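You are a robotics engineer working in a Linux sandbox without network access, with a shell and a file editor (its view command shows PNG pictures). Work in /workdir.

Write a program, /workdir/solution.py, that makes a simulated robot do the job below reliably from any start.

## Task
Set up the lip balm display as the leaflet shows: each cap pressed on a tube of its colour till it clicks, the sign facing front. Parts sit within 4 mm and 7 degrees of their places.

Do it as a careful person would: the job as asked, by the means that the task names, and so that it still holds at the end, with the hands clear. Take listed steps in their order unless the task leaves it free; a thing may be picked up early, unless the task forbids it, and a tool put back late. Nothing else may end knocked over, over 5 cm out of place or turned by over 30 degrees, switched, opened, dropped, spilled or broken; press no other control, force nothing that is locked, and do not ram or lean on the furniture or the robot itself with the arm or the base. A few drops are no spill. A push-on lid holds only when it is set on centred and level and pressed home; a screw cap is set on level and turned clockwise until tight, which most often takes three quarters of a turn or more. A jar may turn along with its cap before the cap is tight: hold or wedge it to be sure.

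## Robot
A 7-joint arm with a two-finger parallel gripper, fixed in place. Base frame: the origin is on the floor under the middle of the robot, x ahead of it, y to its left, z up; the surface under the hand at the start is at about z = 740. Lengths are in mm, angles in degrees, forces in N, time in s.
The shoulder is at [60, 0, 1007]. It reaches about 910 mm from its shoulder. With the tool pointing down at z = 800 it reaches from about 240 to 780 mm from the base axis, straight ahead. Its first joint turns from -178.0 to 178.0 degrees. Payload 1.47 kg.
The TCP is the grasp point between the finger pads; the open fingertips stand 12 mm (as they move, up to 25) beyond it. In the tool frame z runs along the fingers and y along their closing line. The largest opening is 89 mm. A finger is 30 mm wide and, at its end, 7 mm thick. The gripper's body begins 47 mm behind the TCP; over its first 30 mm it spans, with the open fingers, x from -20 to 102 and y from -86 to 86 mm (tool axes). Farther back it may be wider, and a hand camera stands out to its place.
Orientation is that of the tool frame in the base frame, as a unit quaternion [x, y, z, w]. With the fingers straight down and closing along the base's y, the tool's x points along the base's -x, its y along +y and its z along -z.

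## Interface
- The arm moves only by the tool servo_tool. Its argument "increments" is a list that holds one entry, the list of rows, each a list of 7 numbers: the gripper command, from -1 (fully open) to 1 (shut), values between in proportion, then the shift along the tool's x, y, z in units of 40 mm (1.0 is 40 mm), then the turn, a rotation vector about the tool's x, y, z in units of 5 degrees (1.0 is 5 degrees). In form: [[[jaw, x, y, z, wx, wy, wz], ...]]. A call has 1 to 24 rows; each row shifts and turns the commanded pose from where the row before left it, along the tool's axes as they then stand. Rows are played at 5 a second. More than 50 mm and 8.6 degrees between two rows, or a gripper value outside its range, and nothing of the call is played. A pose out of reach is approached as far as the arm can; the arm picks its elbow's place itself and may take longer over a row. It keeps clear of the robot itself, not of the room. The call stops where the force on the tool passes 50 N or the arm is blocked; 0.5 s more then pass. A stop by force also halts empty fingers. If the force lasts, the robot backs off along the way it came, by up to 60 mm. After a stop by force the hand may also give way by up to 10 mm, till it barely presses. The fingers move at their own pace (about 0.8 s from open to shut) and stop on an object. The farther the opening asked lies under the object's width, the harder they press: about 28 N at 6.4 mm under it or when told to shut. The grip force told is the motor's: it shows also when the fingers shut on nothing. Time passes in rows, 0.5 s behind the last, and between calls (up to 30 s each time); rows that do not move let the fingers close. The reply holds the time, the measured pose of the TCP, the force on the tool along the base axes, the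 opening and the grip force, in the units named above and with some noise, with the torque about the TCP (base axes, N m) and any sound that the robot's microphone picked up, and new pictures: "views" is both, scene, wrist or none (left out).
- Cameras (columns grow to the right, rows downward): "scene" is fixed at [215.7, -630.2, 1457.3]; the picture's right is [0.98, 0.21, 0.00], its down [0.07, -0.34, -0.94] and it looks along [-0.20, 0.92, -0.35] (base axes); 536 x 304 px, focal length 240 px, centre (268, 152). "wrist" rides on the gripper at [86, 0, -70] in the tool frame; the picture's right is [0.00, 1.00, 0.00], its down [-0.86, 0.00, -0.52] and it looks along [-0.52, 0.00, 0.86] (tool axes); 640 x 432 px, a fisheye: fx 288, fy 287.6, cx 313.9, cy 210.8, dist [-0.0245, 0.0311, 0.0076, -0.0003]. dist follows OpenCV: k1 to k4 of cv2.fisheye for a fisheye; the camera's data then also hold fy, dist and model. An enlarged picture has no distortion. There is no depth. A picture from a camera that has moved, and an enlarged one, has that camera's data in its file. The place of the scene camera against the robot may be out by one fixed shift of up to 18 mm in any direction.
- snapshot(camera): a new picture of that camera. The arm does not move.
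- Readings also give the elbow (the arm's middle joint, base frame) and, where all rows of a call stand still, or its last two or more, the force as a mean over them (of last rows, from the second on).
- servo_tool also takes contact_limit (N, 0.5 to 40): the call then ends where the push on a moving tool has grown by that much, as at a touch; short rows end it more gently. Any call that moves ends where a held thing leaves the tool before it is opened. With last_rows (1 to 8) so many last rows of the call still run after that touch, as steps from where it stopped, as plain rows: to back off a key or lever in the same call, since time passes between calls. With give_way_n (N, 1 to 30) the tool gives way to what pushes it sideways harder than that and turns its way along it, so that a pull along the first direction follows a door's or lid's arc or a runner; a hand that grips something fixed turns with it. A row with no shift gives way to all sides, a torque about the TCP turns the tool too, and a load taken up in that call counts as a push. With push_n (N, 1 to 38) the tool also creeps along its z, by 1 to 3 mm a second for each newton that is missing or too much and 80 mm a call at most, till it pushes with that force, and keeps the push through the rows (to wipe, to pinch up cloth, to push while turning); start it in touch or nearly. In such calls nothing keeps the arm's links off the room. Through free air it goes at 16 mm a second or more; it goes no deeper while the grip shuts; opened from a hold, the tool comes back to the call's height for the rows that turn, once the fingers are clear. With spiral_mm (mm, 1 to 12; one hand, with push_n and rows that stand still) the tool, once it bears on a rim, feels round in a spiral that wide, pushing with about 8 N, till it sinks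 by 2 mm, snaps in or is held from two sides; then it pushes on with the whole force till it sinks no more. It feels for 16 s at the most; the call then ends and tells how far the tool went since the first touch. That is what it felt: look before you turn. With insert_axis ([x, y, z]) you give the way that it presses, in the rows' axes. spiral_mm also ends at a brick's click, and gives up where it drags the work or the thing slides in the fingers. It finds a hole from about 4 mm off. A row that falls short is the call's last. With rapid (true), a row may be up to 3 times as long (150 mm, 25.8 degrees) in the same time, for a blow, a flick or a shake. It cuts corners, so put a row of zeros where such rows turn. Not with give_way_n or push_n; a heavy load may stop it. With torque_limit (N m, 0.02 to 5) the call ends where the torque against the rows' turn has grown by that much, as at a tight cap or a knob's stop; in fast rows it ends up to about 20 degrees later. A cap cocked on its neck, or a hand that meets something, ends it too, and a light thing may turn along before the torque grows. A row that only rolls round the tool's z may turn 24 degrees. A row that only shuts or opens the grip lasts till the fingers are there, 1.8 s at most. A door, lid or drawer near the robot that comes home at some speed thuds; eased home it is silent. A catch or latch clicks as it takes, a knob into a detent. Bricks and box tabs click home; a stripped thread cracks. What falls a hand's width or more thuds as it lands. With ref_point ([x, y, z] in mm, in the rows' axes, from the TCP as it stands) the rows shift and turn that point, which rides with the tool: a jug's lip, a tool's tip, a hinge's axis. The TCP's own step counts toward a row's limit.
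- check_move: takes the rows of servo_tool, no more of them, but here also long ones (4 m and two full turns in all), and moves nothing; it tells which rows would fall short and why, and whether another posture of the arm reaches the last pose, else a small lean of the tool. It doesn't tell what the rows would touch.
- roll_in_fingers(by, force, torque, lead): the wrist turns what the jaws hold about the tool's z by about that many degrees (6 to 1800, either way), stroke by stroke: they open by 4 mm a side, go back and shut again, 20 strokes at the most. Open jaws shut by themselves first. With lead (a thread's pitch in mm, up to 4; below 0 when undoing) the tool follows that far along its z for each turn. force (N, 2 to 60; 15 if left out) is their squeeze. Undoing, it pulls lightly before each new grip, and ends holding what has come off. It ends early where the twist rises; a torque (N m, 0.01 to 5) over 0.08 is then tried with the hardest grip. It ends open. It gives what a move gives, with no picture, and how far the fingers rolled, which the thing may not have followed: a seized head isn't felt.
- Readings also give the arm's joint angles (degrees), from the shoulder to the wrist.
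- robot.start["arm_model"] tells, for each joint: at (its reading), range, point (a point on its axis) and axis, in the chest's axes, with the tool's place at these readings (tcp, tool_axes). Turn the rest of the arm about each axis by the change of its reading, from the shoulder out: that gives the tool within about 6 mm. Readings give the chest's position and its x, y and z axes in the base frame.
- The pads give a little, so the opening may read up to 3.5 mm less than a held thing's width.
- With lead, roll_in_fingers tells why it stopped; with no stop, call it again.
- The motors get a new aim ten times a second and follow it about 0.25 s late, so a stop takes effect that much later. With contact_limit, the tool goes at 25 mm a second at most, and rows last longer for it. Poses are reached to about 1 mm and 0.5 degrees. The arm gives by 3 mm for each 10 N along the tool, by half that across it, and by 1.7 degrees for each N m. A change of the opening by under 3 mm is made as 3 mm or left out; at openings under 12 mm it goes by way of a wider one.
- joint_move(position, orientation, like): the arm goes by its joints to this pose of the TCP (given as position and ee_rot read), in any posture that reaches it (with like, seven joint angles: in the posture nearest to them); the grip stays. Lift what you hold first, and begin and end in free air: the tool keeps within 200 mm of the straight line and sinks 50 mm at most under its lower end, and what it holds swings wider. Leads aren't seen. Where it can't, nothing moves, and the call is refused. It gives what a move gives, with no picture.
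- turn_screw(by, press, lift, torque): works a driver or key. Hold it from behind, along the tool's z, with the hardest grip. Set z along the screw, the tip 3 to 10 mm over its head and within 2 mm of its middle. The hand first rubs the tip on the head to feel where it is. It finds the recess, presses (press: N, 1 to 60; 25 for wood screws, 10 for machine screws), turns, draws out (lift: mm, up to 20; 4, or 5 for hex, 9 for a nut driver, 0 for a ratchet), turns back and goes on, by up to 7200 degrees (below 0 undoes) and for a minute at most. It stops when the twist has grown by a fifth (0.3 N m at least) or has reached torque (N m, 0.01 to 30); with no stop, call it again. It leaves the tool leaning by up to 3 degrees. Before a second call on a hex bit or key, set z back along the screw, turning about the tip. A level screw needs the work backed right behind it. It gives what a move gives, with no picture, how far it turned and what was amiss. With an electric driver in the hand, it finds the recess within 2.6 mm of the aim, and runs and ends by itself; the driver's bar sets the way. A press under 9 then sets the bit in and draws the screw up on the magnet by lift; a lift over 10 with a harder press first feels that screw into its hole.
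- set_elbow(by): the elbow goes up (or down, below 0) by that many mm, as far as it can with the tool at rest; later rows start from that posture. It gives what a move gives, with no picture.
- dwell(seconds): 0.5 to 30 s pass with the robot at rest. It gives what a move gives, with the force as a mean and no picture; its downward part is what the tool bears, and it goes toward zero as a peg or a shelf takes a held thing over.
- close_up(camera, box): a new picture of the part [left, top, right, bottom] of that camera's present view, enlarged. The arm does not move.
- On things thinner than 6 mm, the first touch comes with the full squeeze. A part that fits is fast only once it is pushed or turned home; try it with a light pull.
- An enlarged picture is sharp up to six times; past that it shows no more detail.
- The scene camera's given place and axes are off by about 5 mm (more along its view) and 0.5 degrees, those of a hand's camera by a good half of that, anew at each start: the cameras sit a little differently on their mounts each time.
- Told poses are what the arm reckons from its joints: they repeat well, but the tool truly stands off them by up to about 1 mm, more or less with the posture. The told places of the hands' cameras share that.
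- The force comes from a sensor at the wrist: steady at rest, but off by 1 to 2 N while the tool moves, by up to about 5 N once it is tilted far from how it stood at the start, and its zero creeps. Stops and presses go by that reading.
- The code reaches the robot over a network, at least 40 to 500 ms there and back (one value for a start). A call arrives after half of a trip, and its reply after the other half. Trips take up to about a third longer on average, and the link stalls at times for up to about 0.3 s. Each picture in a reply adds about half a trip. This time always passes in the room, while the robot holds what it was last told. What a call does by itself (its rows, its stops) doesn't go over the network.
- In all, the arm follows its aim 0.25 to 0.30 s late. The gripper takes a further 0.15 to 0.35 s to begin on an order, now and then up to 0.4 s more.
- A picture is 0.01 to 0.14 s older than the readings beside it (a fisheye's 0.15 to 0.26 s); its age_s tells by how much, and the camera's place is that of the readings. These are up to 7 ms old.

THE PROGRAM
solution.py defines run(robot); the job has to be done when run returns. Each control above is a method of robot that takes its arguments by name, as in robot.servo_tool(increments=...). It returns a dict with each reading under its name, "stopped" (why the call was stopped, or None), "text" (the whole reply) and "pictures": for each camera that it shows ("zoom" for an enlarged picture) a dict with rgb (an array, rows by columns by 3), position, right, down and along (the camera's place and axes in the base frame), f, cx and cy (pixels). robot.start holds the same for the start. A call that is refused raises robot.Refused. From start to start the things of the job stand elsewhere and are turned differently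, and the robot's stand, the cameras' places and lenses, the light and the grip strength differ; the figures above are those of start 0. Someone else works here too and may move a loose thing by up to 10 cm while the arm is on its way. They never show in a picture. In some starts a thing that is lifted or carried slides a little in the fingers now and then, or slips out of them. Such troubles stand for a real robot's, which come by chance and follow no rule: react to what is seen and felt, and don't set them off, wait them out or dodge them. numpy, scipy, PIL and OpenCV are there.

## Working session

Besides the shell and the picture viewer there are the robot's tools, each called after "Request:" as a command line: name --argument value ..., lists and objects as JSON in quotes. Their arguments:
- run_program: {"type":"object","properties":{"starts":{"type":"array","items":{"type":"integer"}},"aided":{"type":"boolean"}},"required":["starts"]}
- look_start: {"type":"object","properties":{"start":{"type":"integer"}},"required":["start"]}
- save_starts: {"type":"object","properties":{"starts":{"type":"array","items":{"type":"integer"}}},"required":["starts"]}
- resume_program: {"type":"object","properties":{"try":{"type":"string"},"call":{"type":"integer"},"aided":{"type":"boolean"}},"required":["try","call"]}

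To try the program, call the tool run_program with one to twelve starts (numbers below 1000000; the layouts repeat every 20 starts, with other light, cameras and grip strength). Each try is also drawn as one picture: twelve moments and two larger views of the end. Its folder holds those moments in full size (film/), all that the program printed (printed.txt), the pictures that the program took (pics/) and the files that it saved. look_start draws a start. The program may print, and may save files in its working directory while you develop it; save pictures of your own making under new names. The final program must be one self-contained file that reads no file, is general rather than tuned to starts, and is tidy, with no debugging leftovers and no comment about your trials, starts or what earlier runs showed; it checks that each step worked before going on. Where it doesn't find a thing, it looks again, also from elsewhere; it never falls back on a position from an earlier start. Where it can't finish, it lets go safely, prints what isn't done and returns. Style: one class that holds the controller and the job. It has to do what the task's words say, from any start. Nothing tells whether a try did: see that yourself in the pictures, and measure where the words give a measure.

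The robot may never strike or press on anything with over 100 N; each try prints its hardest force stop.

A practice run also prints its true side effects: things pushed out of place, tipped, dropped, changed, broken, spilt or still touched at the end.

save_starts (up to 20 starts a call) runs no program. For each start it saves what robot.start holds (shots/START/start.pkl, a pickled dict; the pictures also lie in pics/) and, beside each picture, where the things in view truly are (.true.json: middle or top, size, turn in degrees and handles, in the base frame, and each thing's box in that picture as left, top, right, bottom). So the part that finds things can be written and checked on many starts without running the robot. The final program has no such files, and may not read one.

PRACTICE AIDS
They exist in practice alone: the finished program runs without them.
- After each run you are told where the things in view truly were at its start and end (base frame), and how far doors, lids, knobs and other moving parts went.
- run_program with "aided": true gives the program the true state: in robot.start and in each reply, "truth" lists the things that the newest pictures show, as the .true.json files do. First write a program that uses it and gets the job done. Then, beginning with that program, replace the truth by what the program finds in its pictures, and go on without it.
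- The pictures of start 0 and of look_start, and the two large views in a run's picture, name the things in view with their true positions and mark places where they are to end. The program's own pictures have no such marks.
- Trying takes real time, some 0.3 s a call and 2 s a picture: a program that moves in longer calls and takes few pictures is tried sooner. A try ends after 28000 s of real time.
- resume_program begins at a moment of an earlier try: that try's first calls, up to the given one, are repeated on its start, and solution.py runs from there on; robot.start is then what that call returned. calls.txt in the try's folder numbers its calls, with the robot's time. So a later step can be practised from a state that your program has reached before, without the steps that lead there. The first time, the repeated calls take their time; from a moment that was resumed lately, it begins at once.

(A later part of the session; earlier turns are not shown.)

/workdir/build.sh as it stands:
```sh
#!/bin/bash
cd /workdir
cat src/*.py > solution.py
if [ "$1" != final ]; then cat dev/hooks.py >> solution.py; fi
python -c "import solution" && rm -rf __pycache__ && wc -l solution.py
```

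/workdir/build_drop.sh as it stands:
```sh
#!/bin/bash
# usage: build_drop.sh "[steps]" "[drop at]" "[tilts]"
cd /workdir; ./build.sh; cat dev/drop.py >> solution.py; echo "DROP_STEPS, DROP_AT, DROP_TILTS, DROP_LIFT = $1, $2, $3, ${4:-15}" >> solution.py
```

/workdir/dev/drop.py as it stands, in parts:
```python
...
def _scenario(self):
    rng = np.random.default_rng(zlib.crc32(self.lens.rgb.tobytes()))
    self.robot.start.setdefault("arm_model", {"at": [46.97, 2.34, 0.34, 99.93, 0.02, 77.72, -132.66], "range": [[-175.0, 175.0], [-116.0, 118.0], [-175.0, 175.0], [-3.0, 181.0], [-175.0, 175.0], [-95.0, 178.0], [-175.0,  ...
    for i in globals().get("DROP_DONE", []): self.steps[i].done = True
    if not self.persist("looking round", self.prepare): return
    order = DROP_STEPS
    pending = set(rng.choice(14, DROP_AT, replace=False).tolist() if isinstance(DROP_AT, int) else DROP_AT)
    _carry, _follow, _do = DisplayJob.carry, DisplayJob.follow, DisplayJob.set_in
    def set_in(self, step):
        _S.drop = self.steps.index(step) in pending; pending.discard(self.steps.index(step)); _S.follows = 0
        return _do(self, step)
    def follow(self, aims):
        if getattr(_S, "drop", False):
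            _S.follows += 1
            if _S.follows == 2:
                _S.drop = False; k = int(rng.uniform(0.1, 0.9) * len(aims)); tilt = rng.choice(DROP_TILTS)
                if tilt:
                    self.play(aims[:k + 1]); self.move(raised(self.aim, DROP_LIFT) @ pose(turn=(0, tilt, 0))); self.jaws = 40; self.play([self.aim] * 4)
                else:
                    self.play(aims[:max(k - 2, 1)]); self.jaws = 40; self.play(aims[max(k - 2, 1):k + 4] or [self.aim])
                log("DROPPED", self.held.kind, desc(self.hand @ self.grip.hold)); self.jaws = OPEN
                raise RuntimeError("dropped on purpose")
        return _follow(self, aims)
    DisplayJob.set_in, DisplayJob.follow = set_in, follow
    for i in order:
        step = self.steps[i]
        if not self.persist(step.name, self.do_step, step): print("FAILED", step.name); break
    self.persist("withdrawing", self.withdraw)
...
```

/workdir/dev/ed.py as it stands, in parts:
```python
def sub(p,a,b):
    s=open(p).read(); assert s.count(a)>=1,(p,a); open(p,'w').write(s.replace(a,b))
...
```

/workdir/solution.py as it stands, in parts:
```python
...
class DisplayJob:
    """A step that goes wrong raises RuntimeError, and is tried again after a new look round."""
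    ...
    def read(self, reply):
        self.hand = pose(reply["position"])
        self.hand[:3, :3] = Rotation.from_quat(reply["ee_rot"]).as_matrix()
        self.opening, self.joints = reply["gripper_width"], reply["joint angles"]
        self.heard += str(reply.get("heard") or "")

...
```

```bash
cd /workdir && cat dev/hooks.py; cat dev/ed.py; cat src/10_head.py
```

```text
# ================================================================ development hooks
import pickle, time as _time
np.set_printoptions(precision=2, suppress=True, linewidth=200)
_LOG = open("log.txt", "w"); _S = SimpleNamespace(n=0, job=None, truth=[], t=0, depth=0, view=None)
def log(*a): print(f"[{_S.t:6.1f}]" + "  " * _S.depth, *a, file=_LOG, flush=True)
def desc(P): return "none" if P is None else f"{P[:3,3].round(1)} yaw {heading(P[:3,0]):.1f} lean {lean_of(P):.1f}"
class _Robot:
    def __init__(s, r): s.r = r; s.start = r.start; s.Refused = r.Refused; s.calls = 0
    def __getattr__(s, name):
        def call(**k):
            try: o = getattr(s.r, name)(**k)
            except s.Refused as e: log("REFUSED", name, str(e)[:80], _S.last.get("joint angles")); raise
            s.calls += 1; _S.last = o; _S.t = o.get("time_s", _S.t)
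            if o.get("truth"): _S.truth = o["truth"]
            opts = {a: b for a, b in k.items() if a not in ("increments", "insert_axis")}
            if name == "servo_tool" and (o["stopped"] or opts or o.get("heard")):
                log("call", s.calls, opts, "p", o["position"], "F", o["wrist_force"], "w", o["gripper_width"], "q7", o["joint angles"][6], "|", (o["stopped"] or "").replace("the force on the tool changed by as much as was asked","touch").replace("stopped in ","").split("; the commanded")[0][:260], "|", o.get("heard") or "")
            return o
        return call
_make_view = make_view
def make_view(*a):
    v = _make_view(*a); _S.n += 1; v.n = _S.n; v.truth = _S.truth
    d = {k: x for k, x in vars(v).items() if k not in ("image", "cache", "rgb")}
    d["png"] = cv2.imencode(".jpg", v.rgb[..., ::-1], [cv2.IMWRITE_JPEG_QUALITY, 96])[1]; d["white"] = a[2]
    pickle.dump(d, open(f"v{v.n:03d}.pkl", "wb")); return v
_FITS = []
_NAMES = {"tube": "lip balm", "cap": "balm cap", "post": "sign post", "sign": "display sign", "stand": "display stand", "block": "pouring block", "board": "cap board", "rack": "sign holder"}
def _note(tag, view, part, P, q):
    c = apply(P, (0, 0, SIZE[part.kind][2] / 2)); T = [t for t in view.truth if _NAMES[part.kind] in t["name"]]; e = ""
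    if T and q > 0.3:
        t = min(T, key=lambda t: np.linalg.norm(c - t["centre"])); e = f"err {(c - t['centre']).round(1)} tilt {t['tilt']} yaw {t['yaw']}"
    if tag != "loc" or part is not getattr(_S.job, "held", None) and (q > 0.5 or _S.depth > 1): log(tag, f"v{view.n}", part.kind, part.colour or "", desc(P), f"q {q:.2f}", e)
    _FITS.append((tag, view.n, part.kind, part.colour, part.sunk, P, q)); pickle.dump(_FITS, open("fits.pkl", "wb"))
_locate = locate
def locate(view, part, *a, **k):
    P, q = _locate(view, part, *a, **k); _note("loc", view, part, P, q); return P, q
def _trace(name):
    f = getattr(DisplayJob, name)
    def g(self, *a, **k):
        log(">", name, *[getattr(x, "name", None) or getattr(x, "kind", "") for x in a], "call", self.robot.calls); _S.depth += 1; _S.job = self
        try: return f(self, *a, **k)
        except RuntimeError as e: log("!!", e); raise
        finally: _S.depth -= 1
    setattr(DisplayJob, name, g)
for _n in ("find_stand calibrate_camera take_stock do_step pick set_in press_home inspect release find_hole stand_up make_room look_at_ends free_spots unwind put_down get_clear withdraw").split():
    if hasattr(DisplayJob, _n): _trace(_n)
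_mh = DisplayJob.measure_hold
def measure_hold(self, view, *a, **k):
    before = self.grip.hold; q = _mh(self, view, *a, **k); _note("hold", view, self.held, view.hand @ self.grip.hold, q or 0)
    log("   hold", before[:3, 3], "->", self.grip.hold[:3, 3], "turn", turn_of(self.grip.hold @ inverse(before))); return q
DisplayJob.measure_hold = measure_hold
_cc = DisplayJob.calibrate_camera
def calibrate_camera(self):
    _cc(self); log("mount", self.mount[:3, 3], turn_of(self.mount), desc(self.stand.pose))
DisplayJob.calibrate_camera = calibrate_camera
_run = run
def run(robot):
    t = _time.process_time()
    try: _run(_Robot(robot))
    finally: log("end cpu", round(_time.process_time() - t))

_ho = right_way_round
def right_way_round(view, part):
    h = _ho(view, part); log("hollowness (right way round)", f"v{view.n}", round(float(h), 2)); return h
_cg = DisplayJob.choose_grip
def choose_grip(self, part, places):
    g = _cg(self, part, places); h = g and g.hand
    if not part.at_home or not standing(part): log("grip", "none" if g is None else f"{h[:3,3].round(0)} roll {wrist_roll(h):.0f} pitch {180-lean_of(h):.0f}*{np.sign(h[2,0]):.0f} open {g.opening} cost {g.cost} strain {strain(h, self.obstacles(part.pose), g.opening):.1f}")
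    if g is None: pickle.dump((vars(part), [vars(p) for p in self.parts()], self.obstacles(part.pose)), open("nogrip.pkl", "wb"))
    return g
DisplayJob.choose_grip = choose_grip
_sd = DisplayJob.set_down
def set_down(self, places):
    c, p = self.easiest(places, self.grip)
    if p is not None:
        h = p @ inverse(self.grip.hold); log("set_down", len(places), f"strain {c:.1f}", desc(p), f"roll {wrist_roll(h):.0f} pitch {180-lean_of(h):.0f}*{np.sign(h[2,0]):.0f}")
    return _sd(self, places)
DisplayJob.set_down = set_down

_mv = DisplayJob.follow
def follow(self, aims):
    start, goal = self.aim, aims[-1]
    try: return _mv(self, aims)
    except RuntimeError:
        log("move from", desc(start), "to", desc(goal), "at", desc(self.hand), "stretch", round(stretch(self.hand)), "bend", round(wrist_bend(self.hand), 2), _S.last["joint angles"], _S.last["elbow"], _S.last["text"][:400].replace("\n", " ")); raise
DisplayJob.follow = follow
def sub(p,a,b):
    s=open(p).read(); assert s.count(a)>=1,(p,a); open(p,'w').write(s.replace(a,b))
def between(p,a,b,new):
    s=open(p).read(); i=s.index(a); j=s.index(b,i) if b else len(s); open(p,'w').write(s[:i]+new+s[j:])
V='src/30_vision.py'; J='src/50_job.py'; P='src/40_plan.py'; H='src/10_head.py'; S='src/20_shapes.py'; D='dev/hooks.py'
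"""Sets up the lip balm display in the order of its leaflet.

Parts are found by fitting their outlines to close-ups of the wrist camera, whose mount is first
calibrated on the stand. Each part is measured again in the fingers, in the same picture as the
place that it goes to, and is then set in by touch.

Poses are 4 x 4 matrices, lengths mm, angles degrees. A part's frame lies in the middle of its foot
with z along its height. Stand and sign face their -y; a post's slot opens to its +x.
"""
from functools import lru_cache
from types import SimpleNamespace

import cv2
import numpy as np
from scipy.ndimage import distance_transform_edt
from scipy.optimize import least_squares
from scipy.spatial.transform import Rotation

# The kit
TABLE = 740.0
COLUMNS = {"mint": -45.0, "rose": 0.0, "honey": 45.0}   # the stand's x, as the leaflet shows
ROWS = {"back": (1.8, 52.0), "front": (-45.3, 30.0)}    # the stand's y, and the step's height
STEP_Y = -23.0
TUBE_HOLE, TUBE_DEPTH = 8.7, 20.0
POST_X, POST_Y, POST_HOLE, POST_DEPTH = 68.1, 49.9, 7.35, 30.0
SHOULDER_OF_TUBE = 49.0
SLOT_DEPTH = 47.0
SIZE = {"stand": (176.0, 140.0, 52.0), "tube": (15.3, 15.3, 62.5), "cap": (16.1, 16.1, 18.0),
        "post": (14.0, 14.0, 125.0), "sign": (132.0, 3.0, 70.0),
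        "block": (144.0, 90.0, 20.0), "board": (144.0, 90.0, 8.0), "rack": (150.0, 68.0, 18.0)}
HOLDERS = {"tube": "block", "cap": "board", "post": "rack", "sign": "rack"}
HOLDER_COLOURS = {"block": "blue", "board": "wood", "rack": "wood"}
RESTS = {"tube": ("blue", 5, 16), "cap": ("wood", 8, 0),   # in its holder: (its colour, foot's height, hidden)
         "post": ("wood", 4, 16), "sign": ("wood", 6, 13)}
GROUNDS = [("table", 0, 0), ("wood", 8, 0), ("blue", 20, 0), ("wood", 18, 0), ("brown", 30, 0), ("brown", 52, 0)]
SINKS = {"tube": TUBE_DEPTH, "cap": SIZE["tube"][2] - SHOULDER_OF_TUBE, "post": POST_DEPTH, "sign": SLOT_DEPTH}
PATCHES = {"tube": (None, 5, 45, 24), "cap": (None, 5, 45, 24),   # (colour, least and most size, radius)
           "post": ("wood", 18, 150, 80), "sign": ("green", 22, 110, 60)}
FAINTEST_HOLLOW = {"cap": 0.2, "post": 0.1}   # the contrast of a mouth or a slot
SLOPES = (-63, -48, -34, -17, 17, 34, 48, 63)   # at which a fallen part is looked for, leaning on something
KIT_RADIUS = 500.0   # round the stand
TURNS = {"tube": 15, "cap": 15, "post": 90, "sign": 180}   # steps of yaw at which it can be gripped
GRIPS = {"tube": (45, 15), "cap": (11, 19.5), "post": (108, 13), "sign": (59, 13)}   # (its z, the tool's z)
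ASIDES = {"tube": (0, -8, 8, -11, 11), "cap": (0, -8, 8, -11, 11),   # of the fingers, from the part's axis
          "post": (0, -8, 8), "sign": (0, -20, 20)}
RIGHTING_GRIPS = {   # of a lying part: (the hand's yaw from its z, the hand's pitch, its z at the fingertips)
    "tube": ((0, -25, 34), (0, -40, 34), (180, 62, 32), (180, 48, 34)), "cap": ((0, -10, 17.5), (180, 62, 1)),
    "post": ((0, -25, 95), (0, -40, 95), (180, 62, 90), (180, 45, 90), (180, 25, 95))}
WIDTHS = {"tube": 15.2, "cap": 17.1, "post": 14.1, "sign": 2.8}   # as the jaws read them

# The robot
SHOULDER = np.array([60.0, 0.0, 1007.0])
ARM_LENGTH, ARM_FOLDED = 642.0, 128.0   # shoulder to wrist
WRIST_BEHIND, WRIST_ASIDE = 246.8, 76.0   # from the TCP
UPPER_ARM, FOREARM, FOREARM_DROOP = 297.5, 351.0, 12.7
WRIST_ROLL = 140.0
PLAIN_JOINTS = (-18.0, 0.0, 114.0, 0.0, 84.0, 0.0)   # but for the first: elbow up, fingers down, camera outward
HIGH = 1090.0   # of the TCP, over the leaflet
FINGERTIP, FINGER_HALF = 25.0, 15.5   # beyond the TCP at small openings; half a finger's width
FULL_OPENING, OPEN = 89.0, 25.0
GIVE = 0.6   # mm per N, of arm and fingers
STATIONS = ((0, 330, 30), (-15, 420, 45), (22, 300, 14), (-22, 330, 30),   # of the hand, to look round:
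            (-15, 300, 14), (20, 400, 45), (50, 330, 28), (-50, 330, 28))  # (azimuth, radius, pitch)
ATTEMPTS = 8
UP = np.array([0.0, 0.0, 1.0])


# ---------------------------------------------------------------- poses

def wrap(angle):
    return (angle + 180.0) % 360.0 - 180.0


def heading(vector):
    return np.degrees(np.arctan2(vector[1], vector[0]))


def along(angle):
    return np.array([np.cos(np.radians(angle)), np.sin(np.radians(angle)), 0.0])


def unit(vector):
    return vector / np.maximum(np.linalg.norm(vector, axis=-1, keepdims=True), 1e-9)


def pose(shift=(0, 0, 0), turn=(0, 0, 0)):
    """A pose from a shift and a rotation vector."""
    matrix = np.eye(4)
    matrix[:3, :3] = Rotation.from_rotvec(np.radians(turn)).as_matrix()
    matrix[:3, 3] = shift
    return matrix


def upright(point, yaw=0.0):
    return pose(point, (0, 0, yaw))


def hand_pose(point, yaw, pitch=0.0):
    """Fingers down, the camera's side toward yaw; pitch raises that side."""
    return upright(point, yaw) @ pose(turn=(180, 0, 0)) @ pose(turn=(0, pitch, 0))


def hand_yaw(hand):
    return heading(hand[:3, 1]) + 90.0


def inverse(matrix):
    return np.linalg.inv(matrix)


def apply(matrix, points):
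    return np.asarray(points, float) @ matrix[:3, :3].T + matrix[:3, 3]


def shifted(matrix, shift):
    return pose(shift) @ matrix


def raised(matrix, height):
    return shifted(matrix, height * UP)


def turn_of(matrix):
    return np.degrees(Rotation.from_matrix(matrix[:3, :3]).as_rotvec())


def lean_of(matrix):
    return np.degrees(np.arccos(np.clip(matrix[2, 2], -1, 1)))


def gap(a, b):
    """The level distance between two poses."""
    return np.linalg.norm(a[:2, 3] - b[:2, 3])


def grid(*axes):
    return np.stack(np.meshgrid(*axes, indexing="ij"), -1).reshape(-1, len(axes))


def span(half, step):
    count = int(np.ceil(half / step))
    return np.arange(-count, count + 1) * step
```

```bash
cd /workdir && python - <<'E'
exec(open('dev/ed.py').read())
sub('dev/drop.py','''    for i in globals().get("DROP_DONE", []): self.steps[i].done = True
''','''    _cal = DisplayJob.calibrate_camera
    def cal(self):
        _cal(self)
        for i in globals().get("DROP_DONE", []): self.steps[i].done = True
    DisplayJob.calibrate_camera = cal
''')
E
./build_drop.sh "[4,5]" "[]" "[0]"; echo "DROP_DONE=[0,1,2,3]" >> solution.py; tail -3 solution.py; ls -d runs/* 2>/dev/null | tail -3; ls
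```

```text
1657 solution.py
DisplayJob.run = _scenario
DROP_STEPS, DROP_AT, DROP_TILTS, DROP_LIFT = [4,5], [], [0], 15
DROP_DONE=[0,1,2,3]
runs/043_start106
runs/044_start106
runs/045_start106
build.sh
build_drop.sh
dev
log.txt
pics
runs
shots
solution.py
src
start0
```

Request:
resume_program --try "042_start106" --call 217 --aided true

```text
start 106: the program ran to its end; ended at 684 s after 172 calls; force stops 0; side effects: none; picture: runs/046_start106/film.png
truly, at the start (base frame, mm): display stand middle [354.0, -92.0, 766.0], turned -177.0 degrees; mint lip balm middle [366.0, 87.0, 776.0], turned -142.0 degrees; rose lip balm middle [311.0, 126.0, 776.0], turned -117.0 degrees; honey lip balm middle [410.0, 139.0, 776.0], turned -92.0 degrees; mint lip balm middle [317.0, 80.0, 776.0], turned -67.0 degrees; rose lip balm middle [416.0, 94.0, 776.0], turned -42.0 degrees; honey lip balm middle [360.0, 133.0, 776.0], turned -17.0 degrees; sign post middle [485.0, -270.0, 806.0], turned -87.0 degrees; sign post middle [489.0, -330.0, 806.0], turned -177.0 degrees; display sign middle [523.0, -298.0, 781.0], turned -87.0 degrees; balm cap middle [289.0, -220.0, 757.0], turned 74.0 degrees; balm cap middle [372.0, -292.0, 757.0], turned 74.0 degrees; balm cap middle [324.0, -278.0, 757.0], turned 74.0 degrees; balm cap middle [385.0, -248.0, 757.0], turned 74.0 degrees; balm cap middle [355.0, -223.0, 757.0], turned -73.0 degrees; balm cap middle [276.0, -264.0, 757.0], turned 74.0 degrees
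truly, at the end (base frame, mm): display stand middle [354.0, -92.0, 766.0], turned -177.0 degrees; mint lip balm middle [366.0, 87.0, 776.0], turned -142.0 degrees; rose lip balm middle [354.0, -94.0, 803.0], turned -160.0 degrees; honey lip balm middle [410.0, 139.0, 776.0], turned -92.0 degrees; mint lip balm middle [399.0, -92.0, 803.0], turned -170.0 degrees; rose lip balm middle [416.0, 94.0, 776.0], turned -42.0 degrees; honey lip balm middle [310.0, -97.0, 803.0], turned -129.0 degrees; sign post middle [485.0, -270.0, 806.0], turned -87.0 degrees; sign post middle [489.0, -330.0, 806.0], turned -177.0 degrees; display sign middle [523.0, -298.0, 781.0], turned -87.0 degrees; balm cap middle [399.0, -92.0, 830.0], turned -79.0 degrees; balm cap middle [373.0, -292.0, 757.0], turned 73.0 degrees; balm cap middle [324.0, -278.0, 757.0], turned 74.0 degrees; balm cap middle [385.0, -248.0, 757.0], turned 74.0 degrees; balm cap middle [354.0, -94.0, 830.0], turned 10.0 degrees; balm cap middle [310.0, -97.0, 830.0], turned 117.0 degrees
```

```bash
cd /workdir && cat runs/046_start106/printed.txt; grep -v "loc v" runs/046_start106/log.txt | cut -c1-200 | head -120
```

```text
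[   0.0] > unwind call 1
[ 374.4] > find_stand call 3
[ 376.6] > calibrate_camera call 5
[ 384.4]   > unwind call 7
[ 405.9] mount [ 1.98  0.64 -3.83] [-0.12 -0.11 -0.16] [354.3 -92.9 740. ] yaw -177.0 lean 0.0
[ 405.9] > take_stock call 20
[ 454.8] > do_step rose cap of the back row  call 64
[ 454.8]   > stand_up cap call 64
[ 454.8]     > free_spots call 64
[ 468.8]     > look_at_ends cap call 68
[ 471.5]       hollowness (right way round) v48 -0.15
[ 477.4]       hollowness (right way round) v49 -0.08
[ 477.4]     > pick cap   call 72
[ 477.4]       grip none
[ 477.4]       grip none
[ 477.4]       > unwind call 72
[ 486.5]       grip none
[ 486.5]       grip [ 353. -275.  782.] roll -26 pitch 0*0 open 32.13845726812117 cost 18.0 strain 10.6
[ 496.1]       call 81 {'contact_limit': 5.0} p [353.1, -275.1, 781.9] F [0.0, 0.2, -0.2] w 32.3 q7 -28.9 |  | 
[ 499.2]     set_down 33 strain 0.0 [225.8 210.2 748. ] yaw -19.8 lean 90.0 roll 10 pitch 0*-1
[ 513.9]     call 87 {'contact_limit': 5.0} p [241.4, 213.7, 799.1] F [-0.1, 0.3, -0.3] w 22.7 q7 -11.8 |  | 
[ 515.6]     call 88 {'contact_limit': 5.0} p [241.6, 213.7, 778.9] F [0.0, 0.2, -0.4] w 22.7 q7 -10.1 |  | 
[ 517.9]     call 89 {'contact_limit': 3} p [241.3, 213.3, 773.8] F [0.3, 1.2, 1.1] w 22.7 q7 -9.6 | row 8: touch | 
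[ 517.9]     > release call 89
[ 521.2]   > stand_up cap call 91
[ 521.2]     > free_spots call 91
[ 523.0]       > unwind call 92
[ 530.0]       > unwind call 96
[ 537.4]     > look_at_ends cap call 100
[ 546.8]       hollowness (right way round) v54 0.14
[ 554.2]       hollowness (right way round) v55 0.11
[ 554.2]     > pick cap   call 106
[ 554.2]       grip [245. 201. 770.] roll 74 pitch 10*-1 open 25.1 cost 0.0 strain 0.8
[ 556.9]       grip [245. 201. 770.] roll 74 pitch 10*-1 open 25.1 cost 0.0 strain 0.8
[ 564.8]       call 112 {'contact_limit': 5.0} p [245.5, 201.4, 769.5] F [-0.2, 0.2, -0.2] w 25.0 q7 52.8 |  | 
[ 568.0]     set_down 49 strain 3.4 [272.  178.  742.2] yaw -20.4 lean 16.0 roll 63 pitch 64*1
[ 579.3]     call 117 {'contact_limit': 5.0} p [258.2, 183.4, 793.8] F [-0.2, 0.4, -0.2] w 16.0 q7 159.7 |  | 
[ 581.4]     call 118 {'contact_limit': 5.0} p [257.9, 183.6, 773.7] F [-0.6, 0.3, -0.1] w 16.0 q7 165.6 |  | 
[ 583.7]     call 119 {'contact_limit': 3} p [258.4, 183.2, 768.7] F [-0.7, 0.3, -0.2] w 16.0 q7 167.1 | row 8: touch | 
[ 583.7]     > release call 119
[ 587.2]   > pick cap  call 121
[ 587.2]     grip [274. 177. 770.] roll -45 pitch 0*0 open 25.1 cost 0.0 strain 0.1
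[ 589.8]     > unwind call 122
[ 598.4]     hollowness (right way round) v58 0.13
[ 598.4]     grip [270. 178. 770.] roll 16 pitch 0*0 open 25.1 cost 0.0 strain 0.0
[ 608.3]     call 131 {'contact_limit': 5.0} p [269.1, 177.8, 769.8] F [-0.4, 0.1, -0.5] w 25.3 q7 13.6 |  | 
[ 611.4]   > set_in rose cap of the back row call 133
[ 618.2]     hold v60 cap rose [353.7 -95.7 854.1] yaw -57.1 lean 0.3 q 1.00 err [-0.2 -0.7  0.1] tilt 0 yaw 11.0
[ 618.2]        hold [ 0.12 -0.   29.8 ] -> [ 0.55  0.88 29.79] turn [0.02 0.03 0.  ]
[ 618.2]     > find_hole   call 136
[ 623.2]       call 138 {'contact_limit': 5.0} p [353.9, -93.6, 852.1] F [-0.3, 0.1, 0.8] w 16.0 q7 2.0 | row 11: touch | 
[ 623.2]     > release call 138
[ 626.5]   > inspect rose cap of the back row call 140
[ 626.5]   > press_home rose cap of the back row  call 141
[ 635.5]     call 145 {'contact_limit': 18} p [356.7, -96.1, 863.8] F [-1.3, 0.4, 2.6] w 0.0 q7 2.3 | row 17: touch | snap
[ 639.0] > do_step honey cap of the back row  call 147
[ 639.0]   > pick cap  call 147
[ 644.0]     hollowness (right way round) v62 0.16
[ 651.9]     call 154 {'contact_limit': 5.0} p [276.7, -264.9, 779.0] F [-0.5, -0.1, -0.6] w 25.0 q7 5.4 |  | 
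[ 655.1]   > set_in honey cap of the back row call 156
[ 660.5]     hold v64 cap honey [308.1 -98.1 854.6] yaw 33.1 lean 0.1 q 1.00 err [ 0.1 -0.1 -0.4] tilt 0 yaw 117.0
[ 660.5]        hold [-0.4 -0.  31. ] -> [-0.72  1.   30.99] turn [-0.01  0.02  0.  ]
[ 660.5]     > find_hole   call 159
[ 665.9]       call 161 {'contact_limit': 5.0} p [311.2, -96.2, 853.1] F [-0.9, 0.1, 1.2] w 17.3 q7 1.7 | row 11: touch | 
[ 665.9]     > release call 161
[ 669.5]   > inspect honey cap of the back row call 163
[ 669.5]   > press_home honey cap of the back row  call 164
[ 678.2]     call 168 {'contact_limit': 18} p [310.5, -97.8, 863.8] F [-1.3, 0.2, 2.3] w 0.0 q7 1.4 | row 16: touch | snap
[ 681.5] > withdraw  call 170
[ 684.0] end cpu 46
```

```bash
cd /workdir && cat runs/042_start107/printed.txt; grep -v "loc v" runs/042_start107/log.txt | grep -E "do_step|DROPPED|!!|grip none|stand_up|get_clear" | cut -c1-160 | head -80
```

```text
mint cap of the back row: dropped on purpose
rose cap of the back row: dropped on purpose
honey cap of the back row: dropped on purpose
honey cap of the back row: the cap can't be gripped for its place
honey cap of the back row: the cap can't be gripped for its place
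[  82.2] > do_step mint tube of the back row  call 65
[ 111.0] > do_step rose tube of the back row  call 81
[ 141.0] > do_step honey tube of the back row  call 99
[ 171.2] > do_step mint cap of the back row  call 117
[ 192.4]     DROPPED cap [ 393.5 -240.7  854.6] yaw 68.9 lean 0.2
[ 192.4]     !! dropped on purpose
[ 192.4]   !! dropped on purpose
[ 192.4] > get_clear call 129
[ 198.9] > do_step mint cap of the back row  call 133
[ 323.9]   > stand_up cap call 194
[ 419.1] > do_step rose cap of the back row  call 243
[ 438.0]     DROPPED cap [ 379.2 -290.4  839. ] yaw 32.9 lean 0.3
[ 438.0]     !! dropped on purpose
[ 438.0]   !! dropped on purpose
[ 438.0] > get_clear call 255
[ 444.6] > do_step rose cap of the back row  call 259
[ 555.9] > do_step honey cap of the back row  call 322
[ 574.8]     DROPPED cap [ 354.7 -332.1  800. ] yaw 22.8 lean 0.2
[ 574.8]     !! dropped on purpose
[ 574.8]   !! dropped on purpose
[ 574.8] > get_clear call 334
[ 582.0] > do_step honey cap of the back row  call 338
[ 651.8]   > stand_up cap call 388
[ 682.8]       grip none
[ 682.8]       grip none
[ 684.8]       grip none
[ 684.8]       grip none
[ 684.8]   > stand_up cap call 403
[ 711.9]       grip none
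[ 711.9]       grip none
[ 716.5]       grip none
[ 716.5]       grip none
[ 716.5]   > stand_up cap call 416
[ 738.4]       grip none
[ 738.4]       grip none
[ 746.8]       grip none
[ 746.8]       grip none
[ 746.8]   > stand_up cap call 429
[ 780.9]       grip none
[ 780.9]       grip none
[ 783.0]       grip none
[ 783.0]       grip none
[ 783.0]   !! the cap can't be gripped for its place
[ 783.0] > get_clear call 446
[ 790.5] > do_step honey cap of the back row  call 450
[ 864.7]   > stand_up cap call 499
[ 884.4]       grip none
[ 884.4]       grip none
[ 894.1]       grip none
[ 894.1]       grip none
[ 894.1]   > stand_up cap call 510
[ 916.9]       grip none
[ 916.9]       grip none
[ 922.0]       grip none
[ 922.0]       grip none
[ 922.0]   > stand_up cap call 522
[ 944.6]       grip none
[ 944.6]       grip none
[ 949.2]       grip none
[ 949.2]       grip none
[ 949.2]   > stand_up cap call 534
[ 971.6]       grip none
[ 971.6]       grip none
[ 976.7]       grip none
[ 976.7]       grip none
[ 976.7]   !! the cap can't be gripped for its place
[ 976.7] > get_clear call 546
[ 985.4] > do_step honey cap of the back row  call 550
```

```bash
cd /workdir && ./build_drop.sh "[5]" "[]" "[0]"; echo "DROP_DONE=[0,1,2,3,4]" >> solution.py
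```

```text
1657 solution.py
```

Request:
resume_program --try "042_start107" --call 338 --aided true

```text
start 107: the program ran to its end; ended at 879 s after 165 calls; force stops 0; side effects: none; picture: runs/047_start107/film.png
truly, at the start (base frame, mm): display stand middle [437.0, -236.0, 766.0], turned 8.0 degrees; mint lip balm middle [311.0, -90.0, 776.0], turned -161.0 degrees; rose lip balm middle [270.0, -35.0, 776.0], turned -136.0 degrees; honey lip balm middle [369.0, -54.0, 776.0], turned -111.0 degrees; mint lip balm middle [262.0, -80.0, 776.0], turned -86.0 degrees; rose lip balm middle [360.0, -99.0, 776.0], turned -61.0 degrees; honey lip balm middle [319.0, -45.0, 776.0], turned -36.0 degrees; sign post middle [475.0, -411.0, 806.0], turned -87.0 degrees; sign post middle [478.0, -470.0, 806.0], turned -177.0 degrees; display sign middle [513.0, -439.0, 781.0], turned -87.0 degrees; balm cap middle [262.0, -346.0, 757.0], turned 106.0 degrees; balm cap middle [354.0, -405.0, 757.0], turned 94.0 degrees; balm cap middle [304.0, -409.0, 757.0], turned 94.0 degrees; balm cap middle [351.0, -360.0, 757.0], turned 94.0 degrees; balm cap middle [301.0, -363.0, 757.0], turned 94.0 degrees; balm cap middle [254.0, -412.0, 757.0], turned 94.0 degrees
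truly, at the end (base frame, mm): display stand middle [437.0, -235.0, 766.0], turned 7.0 degrees; mint lip balm middle [311.0, -90.0, 776.0], turned -161.0 degrees; rose lip balm middle [437.0, -233.0, 803.0], turned -143.0 degrees; honey lip balm middle [369.0, -54.0, 776.0], turned -111.0 degrees; mint lip balm middle [392.0, -239.0, 803.0], turned -33.0 degrees; rose lip balm middle [360.0, -99.0, 776.0], turned -61.0 degrees; honey lip balm middle [482.0, -228.0, 803.0], turned 48.0 degrees; sign post middle [475.0, -411.0, 806.0], turned -87.0 degrees; sign post middle [478.0, -470.0, 806.0], turned -177.0 degrees; display sign middle [513.0, -439.0, 781.0], turned -87.0 degrees; balm cap middle [392.0, -239.0, 830.0], turned 9.0 degrees; balm cap middle [477.0, -75.0, 749.0], turned 149.0 degrees; balm cap middle [305.0, -409.0, 757.0], turned 94.0 degrees; balm cap middle [351.0, -360.0, 757.0], turned 94.0 degrees; balm cap middle [437.0, -233.0, 830.0], turned -124.0 degrees; balm cap middle [482.0, -228.0, 830.0], turned -176.0 degrees
```

```bash
cd /workdir && cat runs/047_start107/printed.txt; grep -v "loc v" runs/047_start107/log.txt | grep -v "call [0-9]* {" | cut -c1-170 | head -90
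```

```text
[   0.0] > unwind call 1
[ 583.9] > find_stand call 3
[ 586.3] > calibrate_camera call 5
[ 593.6]   > unwind call 7
[ 613.7] mount [ 1.23 -0.32  6.47] [-0.23 -0.16 -0.09] [ 437.8 -235.4  740. ] yaw 7.6 lean 0.0
[ 613.7] > take_stock call 20
[ 651.1] > do_step honey cap of the back row  call 57
[ 651.1]   > stand_up cap call 57
[ 651.1]     > free_spots call 57
[ 657.1]       > unwind call 59
[ 664.5]     > look_at_ends cap call 63
[ 667.9]       hollowness (right way round) v41 -0.12
[ 672.9]       hollowness (right way round) v42 -0.14
[ 672.9]     > pick cap   call 67
[ 672.9]       grip none
[ 672.9]       grip none
[ 676.9]       grip none
[ 676.9]       grip none
[ 676.9]   > make_room cap call 69
[ 676.9]     > stand_up cap call 69
[ 676.9]       > free_spots call 69
[ 690.5]       > pick cap   call 74
[ 705.2]       set_down 115 strain 0.0 [477.8 -75.4 740. ] yaw 49.8 lean 0.0 roll 0 pitch 0*0
[ 721.7]       > release call 87
[ 725.0]   > stand_up cap call 89
[ 725.0]     > free_spots call 89
[ 734.9]     > look_at_ends cap call 94
[ 738.2]       hollowness (right way round) v50 0.09
[ 743.2]       hollowness (right way round) v51 0.12
[ 743.2]     > pick cap   call 98
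[ 743.2]       grip none
[ 743.2]       grip [ 339. -384.  775.] roll 74 pitch 0*0 open 26.000007098179687 cost 2.0 strain 8.3
[ 748.1]       grip none
[ 748.1]       grip [ 339. -384.  775.] roll 74 pitch 0*0 open 26.000009348428875 cost 2.0 strain 8.3
[ 759.2]     set_down 50 strain 0.0 [ 220.1 -270.2  748. ] yaw 32.3 lean 90.0 roll 0 pitch 0*-1
[ 773.3]     > release call 111
[ 776.6]   > stand_up cap call 113
[ 776.6]     > free_spots call 113
[ 787.7]     > look_at_ends cap call 118
[ 790.2]       hollowness (right way round) v56 0.07
[ 797.2]       hollowness (right way round) v57 0.1
[ 797.2]     > pick cap   call 123
[ 797.2]       grip [ 239. -259.  770.] roll -88 pitch 10*-1 open 25.100000000000005 cost 0.0 strain 4.9
[ 800.0]       grip [ 239. -259.  770.] roll -88 pitch 10*-1 open 25.1 cost 0.0 strain 4.9
[ 811.6]     set_down 118 strain 3.4 [ 285.3 -236.   742.2] yaw 14.1 lean 16.0 roll -63 pitch 64*1
[ 826.6]     > release call 136
[ 830.1]   > pick cap  call 138
[ 830.1]     grip [ 288. -235.  770.] roll 15 pitch 0*0 open 25.1 cost 0.0 strain 0.0
[ 833.4]     > unwind call 139
[ 840.7]     hollowness (right way round) v60 0.14
[ 840.7]     grip [ 283. -236.  770.] roll 17 pitch 0*0 open 25.1 cost 0.0 strain 0.0
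[ 851.1]   > set_in honey cap of the back row call 149
[ 856.7]     hold v62 cap honey [ 482.8 -227.3  853.8] yaw 67.2 lean 0.1 q 1.00 err [ 0.8 -0.3 -0.2] tilt 0 yaw -177.0
[ 856.7]        hold [-0.3 -0.  30.1] -> [ 0.31 -0.05 30.09] turn [-0.03  0.01 -0.  ]
[ 856.7]     > find_hole   call 152
[ 861.7]     > release call 154
[ 864.9]   > inspect honey cap of the back row call 156
[ 864.9]   > press_home honey cap of the back row  call 157
[ 876.9] > withdraw  call 163
[ 879.1] end cpu 45
```

```bash
cd /workdir && rm -rf /tmp/src_v7 && cp -r src /tmp/src_v7 && ./build.sh final && cat src/20_shapes.py src/40_plan.py
```

```text
1569 solution.py

# ---------------------------------------------------------------- shapes of the parts

def ring(centre, radius, count):
    """Points, tangents and outward normals of a level circle."""
    out = np.array([along(a) for a in np.arange(count) * 360.0 / count])
    return np.asarray(centre) + radius * out, np.cross(UP, out), out


def segment(a, b, count):
    a, b = np.asarray(a, float), np.asarray(b, float)
    return a + np.outer((np.arange(count) + 0.5) / count, b - a), np.tile(unit(b - a), (count, 1))


def polyline(corners, spacing):
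    return [segment(a, b, max(3, int(np.linalg.norm(np.subtract(a, b)) / spacing)))
            for a, b in zip(corners, corners[1:])]


def round_edges(rings, sides, eye):
    """Visible edges of a turned part; rings are (radius, z, faces), faces being 'side',
    'top' (all round, seen from above), 'foot' (from below) or 'far' (the half turned away)."""
    edges = []
    for radius, z, faces in rings:
        points, tangents, out = ring((0, 0, z), radius, 36)
        near = ((eye - points) * out).sum(1) > 0
        seen = (("side" in faces) & near | ("far" in faces and eye[2] > z) & ~near
                | ("top" in faces and eye[2] > z) | ("foot" in faces and eye[2] < z))
        edges.append((points[seen], tangents[seen]))
    distance = np.hypot(*eye[:2])
    for radius, low, high, count in sides:
        if distance > radius and distance > 0.1 * abs(eye[2]):
            for side in (-1, 1):
                foot = radius * along(heading(eye) + side * np.degrees(np.arccos(radius / distance)))
                edges.append(segment(foot + low * UP, foot + high * UP, count))
    return edges


def box_edges(low, high, eye, counts):
    """Visible edges of a box, with counts points on those along x, y and z."""
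    limits, edges = np.array([low, high], float), []
    for axis in range(3):
        others = [(axis + 1) % 3, (axis + 2) % 3]
        for sides in ((0, 0), (0, 1), (1, 0), (1, 1)):
            ends = limits.copy()
            ends[:, others] = limits[sides, others]
            if ((eye - ends[0])[others] * (2 * np.array(sides) - 1) > 0).any():
                edges.append(segment(ends[0], ends[1], counts[axis]))
    return edges


def stand_edges(eye):
    edges = [ring((x, y, z), TUBE_HOLE, 20)[:2] for x in COLUMNS.values() for y, z in ROWS.values()]
    (wide, deep, top), low = np.array(SIZE["stand"]) / (2, 2, 1), ROWS["front"][1]
    square = POST_HOLE * np.array([(-1, -1, 0), (1, -1, 0), (1, 1, 0), (-1, 1, 0), (-1, -1, 0)])
    for side in (-1, 1):
        edges += polyline(square + (side * POST_X, POST_Y, top), 2.4)
        if side * eye[0] < wide:
            edges += polyline([(side * wide, STEP_Y, top), (side * wide, deep, top)], 5)
            edges += polyline([(side * wide, -deep, low), (side * wide, -45, low)], 5)
    if eye[1] < deep:
        edges += polyline([(-wide, deep, top), (wide, deep, top)], 5)
    if eye[1] > -deep:
        edges += polyline([(-wide, -deep, low), (wide, -deep, low)], 5)
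    return edges


def post_edges(eye):
    half, top, lip, back = 6.82, SIZE["post"][2] - 0.2, 2.2, 1.0
    edges = [(points, tangents) for points, tangents in box_edges((-half, -half, 0), (half, half, top), eye, (10, 10, 14))
             if points[0, 2] < top or eye[2] <= top]
    if eye[2] > top:
        corners = [(back, lip), (half, lip), (half, half), (-half, half)]
        corners += [(x, -y) for x, y in corners[::-1]] + corners[:1]
        edges += polyline([(x, y, top) for x, y in corners], 1.3)
    if eye[0] > half:
        edges += [segment((half, y, top - SLOT_DEPTH), (half, y, top), 8) for y in (-lip, lip)]
    return edges


def outline(kind, eye):
    """Points and tangents of the edges that show from eye, all in the part's frame."""
    wide, deep, top = np.array(SIZE[kind]) / (2, 2, 1)
    if kind == "tube":
        edges = round_edges([(7.4, 0.3, "side foot"), (wide, 8.5, "side"), (6.75, SHOULDER_OF_TUBE, "side"),
                             (6.0, top, "top")], [(wide, 9, 47, 14), (6.75, 52, 61, 5)], eye)
    elif kind == "cap":
        edges = round_edges([(wide, 0, "side foot"), (wide - 0.1, top - 0.7, "far" if eye[2] > top else "side")],
                            [(wide, 1, top - 2, 8)], eye)
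    elif kind == "post":
        edges = post_edges(eye)
    elif kind == "sign":
        edges = box_edges((-wide, -deep, 0), (wide, deep, top), eye, (24, 5, 14) if abs(eye[1]) > 30 else (12, 14, 5))
    elif kind == "stand":
        edges = stand_edges(eye)
    else:
        edges = box_edges((-wide, -deep, 0), (wide, deep, top), eye, (16, 12, 2))
    return np.vstack([e[0] for e in edges]), np.vstack([e[1] for e in edges])


def skin(kind, colour, eye):
    """The colour of the part's faces that show from eye, and points on them, in its frame."""
    wide, deep, top = np.array(SIZE[kind]) / (2, 2, 1)
    if kind == "stand":
        columns = [-82, -58, -22, 22, 58, 82]
        return "brown", np.vstack([grid(columns, [-12, 25, 63], [top]), grid(columns, [-58], [ROWS["front"][1]])])
    if kind in HOLDERS.values():
        return colour, grid(np.linspace(8 - wide, wide - 8, 7), np.linspace(6 - deep, deep - 6, 3), [top])
    if kind == "sign" and abs(eye[1]) > 30:
        return "green" if eye[1] < 0 else "wood", grid(span(55, 22), [0], [20, 40, 62])
    if kind == "sign":
        return "wood", grid(span(55, 11), [0], [top])
    flank = np.array([0.85 * wide * along(heading(eye) + a) for a in (-50, -15, 15, 50)])
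    if kind == "post":
        return "wood", np.vstack([flank + z * UP for z in (30, 50, 70, 90, 110)])
    faces = [ring((0, 0, top), 0.55 * wide, 8)[0]] if eye[2] > top else []
    if np.hypot(*eye[:2]) > 0.35 * abs(eye[2] - top) or not faces:
        faces += [flank + z * UP for z in ((24, 34, 44) if kind == "tube" else (4, 9, 14))]
    return colour, np.vstack(faces)


def fingertip(opening):
    return FINGERTIP - 13.0 * (opening / FULL_OPENING) ** 3


def finger_boxes(opening):
    """The boxes (low, high) of the fingers and their links in the tool frame."""
    half, reach, boxes = opening / 2, fingertip(opening), []
    for x, inner, outer, near, far in ((15.5, 0.0, 7.5, -45, 0), (11, 7, 14, -50, -18), (18, 0, 28, -72, -40)):
        boxes += [((-x, half + inner, reach + near), (x, half + outer, reach + far)),
                  ((-x, -half - outer, reach + near), (x, -half - inner, reach + far))]
    return boxes + [((-40, -56, -150), (40, 56, -47))]


def box_of(part, place=None):
    """The part's box: (pose, low, high)."""
    wide, deep, top = np.array(SIZE[part.kind]) / (2, 2, 1)
    return part.pose if place is None else place, np.array([-wide, -deep, 0]), np.array([wide, deep, top])


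def corners_of(box):
    return apply(box[0], grid(*zip(box[1], box[2])))


def distance(points, box):
    local = apply(inverse(box[0]), points)
    return np.linalg.norm(local - np.clip(local, box[1], box[2]), axis=-1)


def behind(points, boxes, eye):
    """Which points the boxes hide from the eye."""
    blocked = np.zeros(len(points), bool)
    for place, low, high in boxes:
        start = apply(inverse(place), eye)
        rays = (apply(inverse(place), points) - start)[:, None]
        crossings = (np.array([low, high]) - start) / np.where(abs(rays) < 1e-9, 1e-9, rays)
        enters, leaves = crossings.min(1).max(1), crossings.max(1).min(1)
        blocked |= (enters < leaves) & (enters < 0.97) & (leaves > 0)
    return blocked


def levels_at(points, boxes):
    """How high over the table these upright boxes reach at the points, or right beside them."""
    flat = points * (1, 1, 0) + (TABLE + 1) * UP
    return np.max([(distance(flat, box) < 5) * box[2][2] for box in boxes], 0)


def middle_of(part, place=None):
    return apply(part.pose if place is None else place, (0, 0, SIZE[part.kind][2] / 2))


def standing(part):
    return lean_of(part.pose) < 20


def lying(part):
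    return 20 <= lean_of(part.pose) < 160


def laid(kind, slope=0.0):
    """From a level frame on the ground under a lying part's middle, x along the part, to the part's frame."""
    wide, _, top = SIZE[kind]
    height = (wide * np.cos(np.radians(slope)) + top * abs(np.sin(np.radians(slope)))) / 2
    return pose((0, 0, height), (0, 90 - slope, 0)) @ pose((0, 0, -top / 2))


def end_for_end(part):
    return part.pose @ pose((0, 0, SIZE[part.kind][2]), (180, 0, 0))


def axis_of(part, place=None):
    """Points along the part's axis, from its foot to its top."""
    return apply(part.pose if place is None else place, grid([0], [0], np.linspace(0, SIZE[part.kind][2], 12)))


def ground_under(part):
    """The point under the part's middle, at the level on which it rests."""
    sunk = SIZE[part.kind][0] / 2 * np.sin(np.radians(lean_of(part.pose))) * lying(part)
    return np.array([*middle_of(part)[:2], axis_of(part)[:, 2].min() - sunk])


# ---------------------------------------------------------------- reach, clearance and grips

def azimuth(place):
    return heading(place[:3, 3] - SHOULDER)


def wrist_roll(hand):
    return wrap(azimuth(hand) - hand_yaw(hand))


def stretch(hand):
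    """The distance from shoulder to wrist that this pose asks for."""
    x, y, z = (hand[:3, 3] - SHOULDER) @ hand[:3, :3]
    return np.hypot(z - WRIST_BEHIND, np.hypot(x, y) - WRIST_ASIDE)


def wrist_bend(hand):
    """How far the hand points under the forearm's line, as a sine; the wrist flips where this turns negative."""
    wrist = apply(hand, (0, 0, -WRIST_BEHIND)) - SHOULDER
    out, up = np.hypot(*wrist[:2]) - WRIST_ASIDE, wrist[2]
    reach = np.hypot(out, up)
    fold = np.arccos(np.clip((FOREARM ** 2 + reach ** 2 - UPPER_ARM ** 2) / (2 * FOREARM * reach), -1, 1))
    slope = np.arctan2(up, out) - fold - np.radians(FOREARM_DROOP)
    return hand[:3, 2] @ (np.sin(slope) * along(heading(wrist)) - np.cos(slope) * UP)


def arm_pose(model, joints):
    """The hand's pose at these joint angles."""
    hand = pose(model["tcp"])
    hand[:3, :3] = np.transpose(model["tool_axes"])
    for joint, at, axis, point in reversed(list(zip(joints, model["at"], model["axis"], model["point"]))):
        hand = pose(point, (joint - at) * np.array(axis)) @ shifted(hand, -np.array(point))
    return raised(hand, SHOULDER[2])


def within_reach(hand):
    for _ in range(5):
        hand = shifted(hand, (np.clip(stretch(hand), ARM_FOLDED, ARM_LENGTH) - stretch(hand)) * along(azimuth(hand)))
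    return hand


@lru_cache
def hand_points(opening=OPEN):
    """Points all through the tapering fingers and between them, the gripper's body and the camera's bracket."""
    fingers = [(x, side * (opening / 2 + share * np.interp(up, (0, 18, 34, 40), (7.5, 14, 17, 28))), fingertip(opening) - up)
               for x, side, share, up in grid(span(FINGER_HALF, FINGER_HALF / 2), (-1, 0, 1), (0, 0.5, 1), range(0, 73, 4))]
    body = [grid(np.linspace(back, 104, 12), np.linspace(-66, 66, 12), depths)
            for back, depths in ((-22, (-47, -62)), (-48, (-77, -100, -130, -160)))]
    return np.vstack([fingers, *body])


def lowest(hand):
    return apply(hand, hand_points())[:, 2].min()


def strain(hand, boxes, opening=OPEN):
    """How awkward a pose of the hand is among these obstacles; infinite if it can't be taken."""
    length, bend = stretch(hand), wrist_bend(hand)
    if not ARM_FOLDED < length < ARM_LENGTH or bend < -0.2 or abs(wrist_roll(hand)) > WRIST_ROLL:
        return np.inf
    points = apply(hand, hand_points(opening))
    if points[:, 2].min() < TABLE + 1:
        return np.inf
    clear = min([distance(points, box).min() for box in boxes if distance(hand[:3, 3], box) < 210], default=99)
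    if clear < 1:
        return np.inf
    return ((wrist_roll(hand) / 130) ** 2 + (max(14 - clear, 0) / 4) ** 2 + (180 - lean_of(hand)) / 20
            + max(length + 12 - ARM_LENGTH, 0) / 8 + max(ARM_FOLDED + 60 - length, 0) / 30 + 15 * max(0.15 - bend, 0))


def headroom(points, box, margin):
    """How far the points must rise to pass over the box with that margin."""
    heights = corners_of(box)[:, 2]
    near = distance(points * (1, 1, 0) + heights.mean() * UP, box) < margin
    return heights.max() + margin - points[near, 2].min(initial=np.inf)


def make_grip(part, hand, hold, cost=0.0):
    """hold is the part's pose in the tool frame, cost how awkward the grip is in itself."""
    endwise = min(abs(hold[1, 2]), 1.0) * lying(part)
    width = endwise * SIZE[part.kind][2] + np.sqrt(1 - endwise ** 2) * WIDTHS[part.kind]
    opening = max(width + 8, OPEN + 13 * (part.kind == "sign"))
    return SimpleNamespace(hand=hand, hold=hold, cost=cost, width=width, opening=opening)


def low_grip(part, point, yaw, pitch, width=0.0, cost=0.0):
    """The grip with the fingertips just over that point."""
    tips = point + (2.5 + FINGER_HALF * abs(np.sin(np.radians(pitch)))) * UP
    hand = hand_pose(tips, yaw, pitch) @ pose((0, 0, -fingertip(width)))
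    return make_grip(part, hand, inverse(hand) @ part.pose, cost)


def lying_grips(part):
    """Grips that can stand the part up, and others, by its flanks or its ends, that can only move it."""
    axis, (wide, _, length) = heading(part.pose[:3, 2]), SIZE[part.kind]

    def under(at):
        return apply(part.pose, (0, 0, at)) - wide / 2 * UP
    ways = [low_grip(part, under(at), axis + turn, pitch) for turn, pitch, at in RIGHTING_GRIPS[part.kind]]
    for yaw in (axis, axis + 180):
        for at in np.linspace(5, length - 5, 2 + int(length / 30)):
            ways += [low_grip(part, under(at) + ahead * along(yaw), yaw, pitch, cost=1)
                     for pitch, ahead in ((0, 0), (0, -11), (0, 11), (20, 10), (40, 12))]
        if length < FULL_OPENING - 8 and abs(lean_of(part.pose) - 90) < 8:
            for turn, aside, lift in grid(range(15, 180, 15) if part.kind == "cap" else (75, 90, 105), (0, -9, 9, -12, 12), (0, 6.5)):
                ways.append(low_grip(part, under(length / 2) + aside * along(yaw + turn) + lift * UP, yaw + turn, 0, length,
                                     2 + abs(aside) / 6 + lift + 8 * (turn != 90)))
    return ways


def grips(part):
    """The ways to take the part."""
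    if lying(part):
        return lying_grips(part)
    (height, depth), is_sign, is_cap = GRIPS[part.kind], part.kind == "sign", part.kind == "cap"
    place = upright(part.pose[:3, 3] if standing(part) else ground_under(part), heading(part.pose[:3, 0]))
    if part.kind == "tube":
        place = part.pose
    yaws, upper_end = np.arange(0, 360, TURNS[part.kind]), apply(place, (0, 0, SIZE[part.kind][2] - 18))
    ways = [low_grip(part, upper_end + 8 * along(yaw), yaw, -10) for yaw in yaws + heading(place[:3, 0]) if not standing(part)]
    for yaw, pitch, aside, lean, higher in grid(yaws, (0, 12, 24), ASIDES[part.kind], span(3.5 * is_sign, 3.5),
                                                (0, 4.5) if is_cap else [0]):
        back = FINGER_HALF * np.tan(np.radians(pitch)) * is_cap
        grip = hand_pose((0, 0, height + higher), yaw, pitch) @ pose((aside, 0, -depth - back))
        hand = place @ pose(turn=(lean, 0, 0)) @ grip
        hold = inverse(grip) if standing(part) else inverse(hand) @ part.pose
        ways.append(make_grip(part, hand, hold, (aside / (90 if is_sign else 3.6)) ** 2 + 2 * higher))
    return ways


def all_turns(kind, place):
    """The poses that count as this place."""
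    return [place @ upright((0, 0, 0), a) for a in (range(0, 360, 15) if kind in ("tube", "cap") else [0])]


def righted_places(part, hold, spot):
    """The poses in which the part, held so, can be left to stand at this spot of the table. To keep the hand
    off the table, some are left tilted and tip the rest of the way: a lying cap onto its foot, a part
    that was on its head onto its side."""
    pitch = np.degrees(np.arctan2(hold[0, 2], -hold[2, 2]))
    if part.kind == "cap" and -30 < pitch < 82 or 160 < pitch < 175:
        pitch = np.clip(pitch, -12, 64)
    if abs(hold[1, 2]) > 0.2 or abs(pitch) > 70:
        return []
    places = [hand_pose((0, 0, 0), yaw, pitch) @ hold for yaw in azimuth(pose(spot)) + span(120, 20)]
    rims = np.vstack([ring((0, 0, z), SIZE[part.kind][0] / 2, 12)[0] for z in (0, SIZE[part.kind][2])])
    return [shifted(place, spot - (*middle_of(part, place)[:2], apply(place, rims)[:, 2].min())) for place in places]


def moved_places(part, hold, spot):
    """The poses at this spot of the table in which the part rests as it did; if lying, across the arm's reach."""
    rest = inverse(upright(ground_under(part), heading(part.pose[:3, 2 * lying(part)]))) @ part.pose
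    turns = (-110, -90, -70, 70, 90, 110) if lying(part) else range(0, 360, 45)
    return [upright(spot, azimuth(pose(spot)) + turn) @ rest for turn in turns]
```

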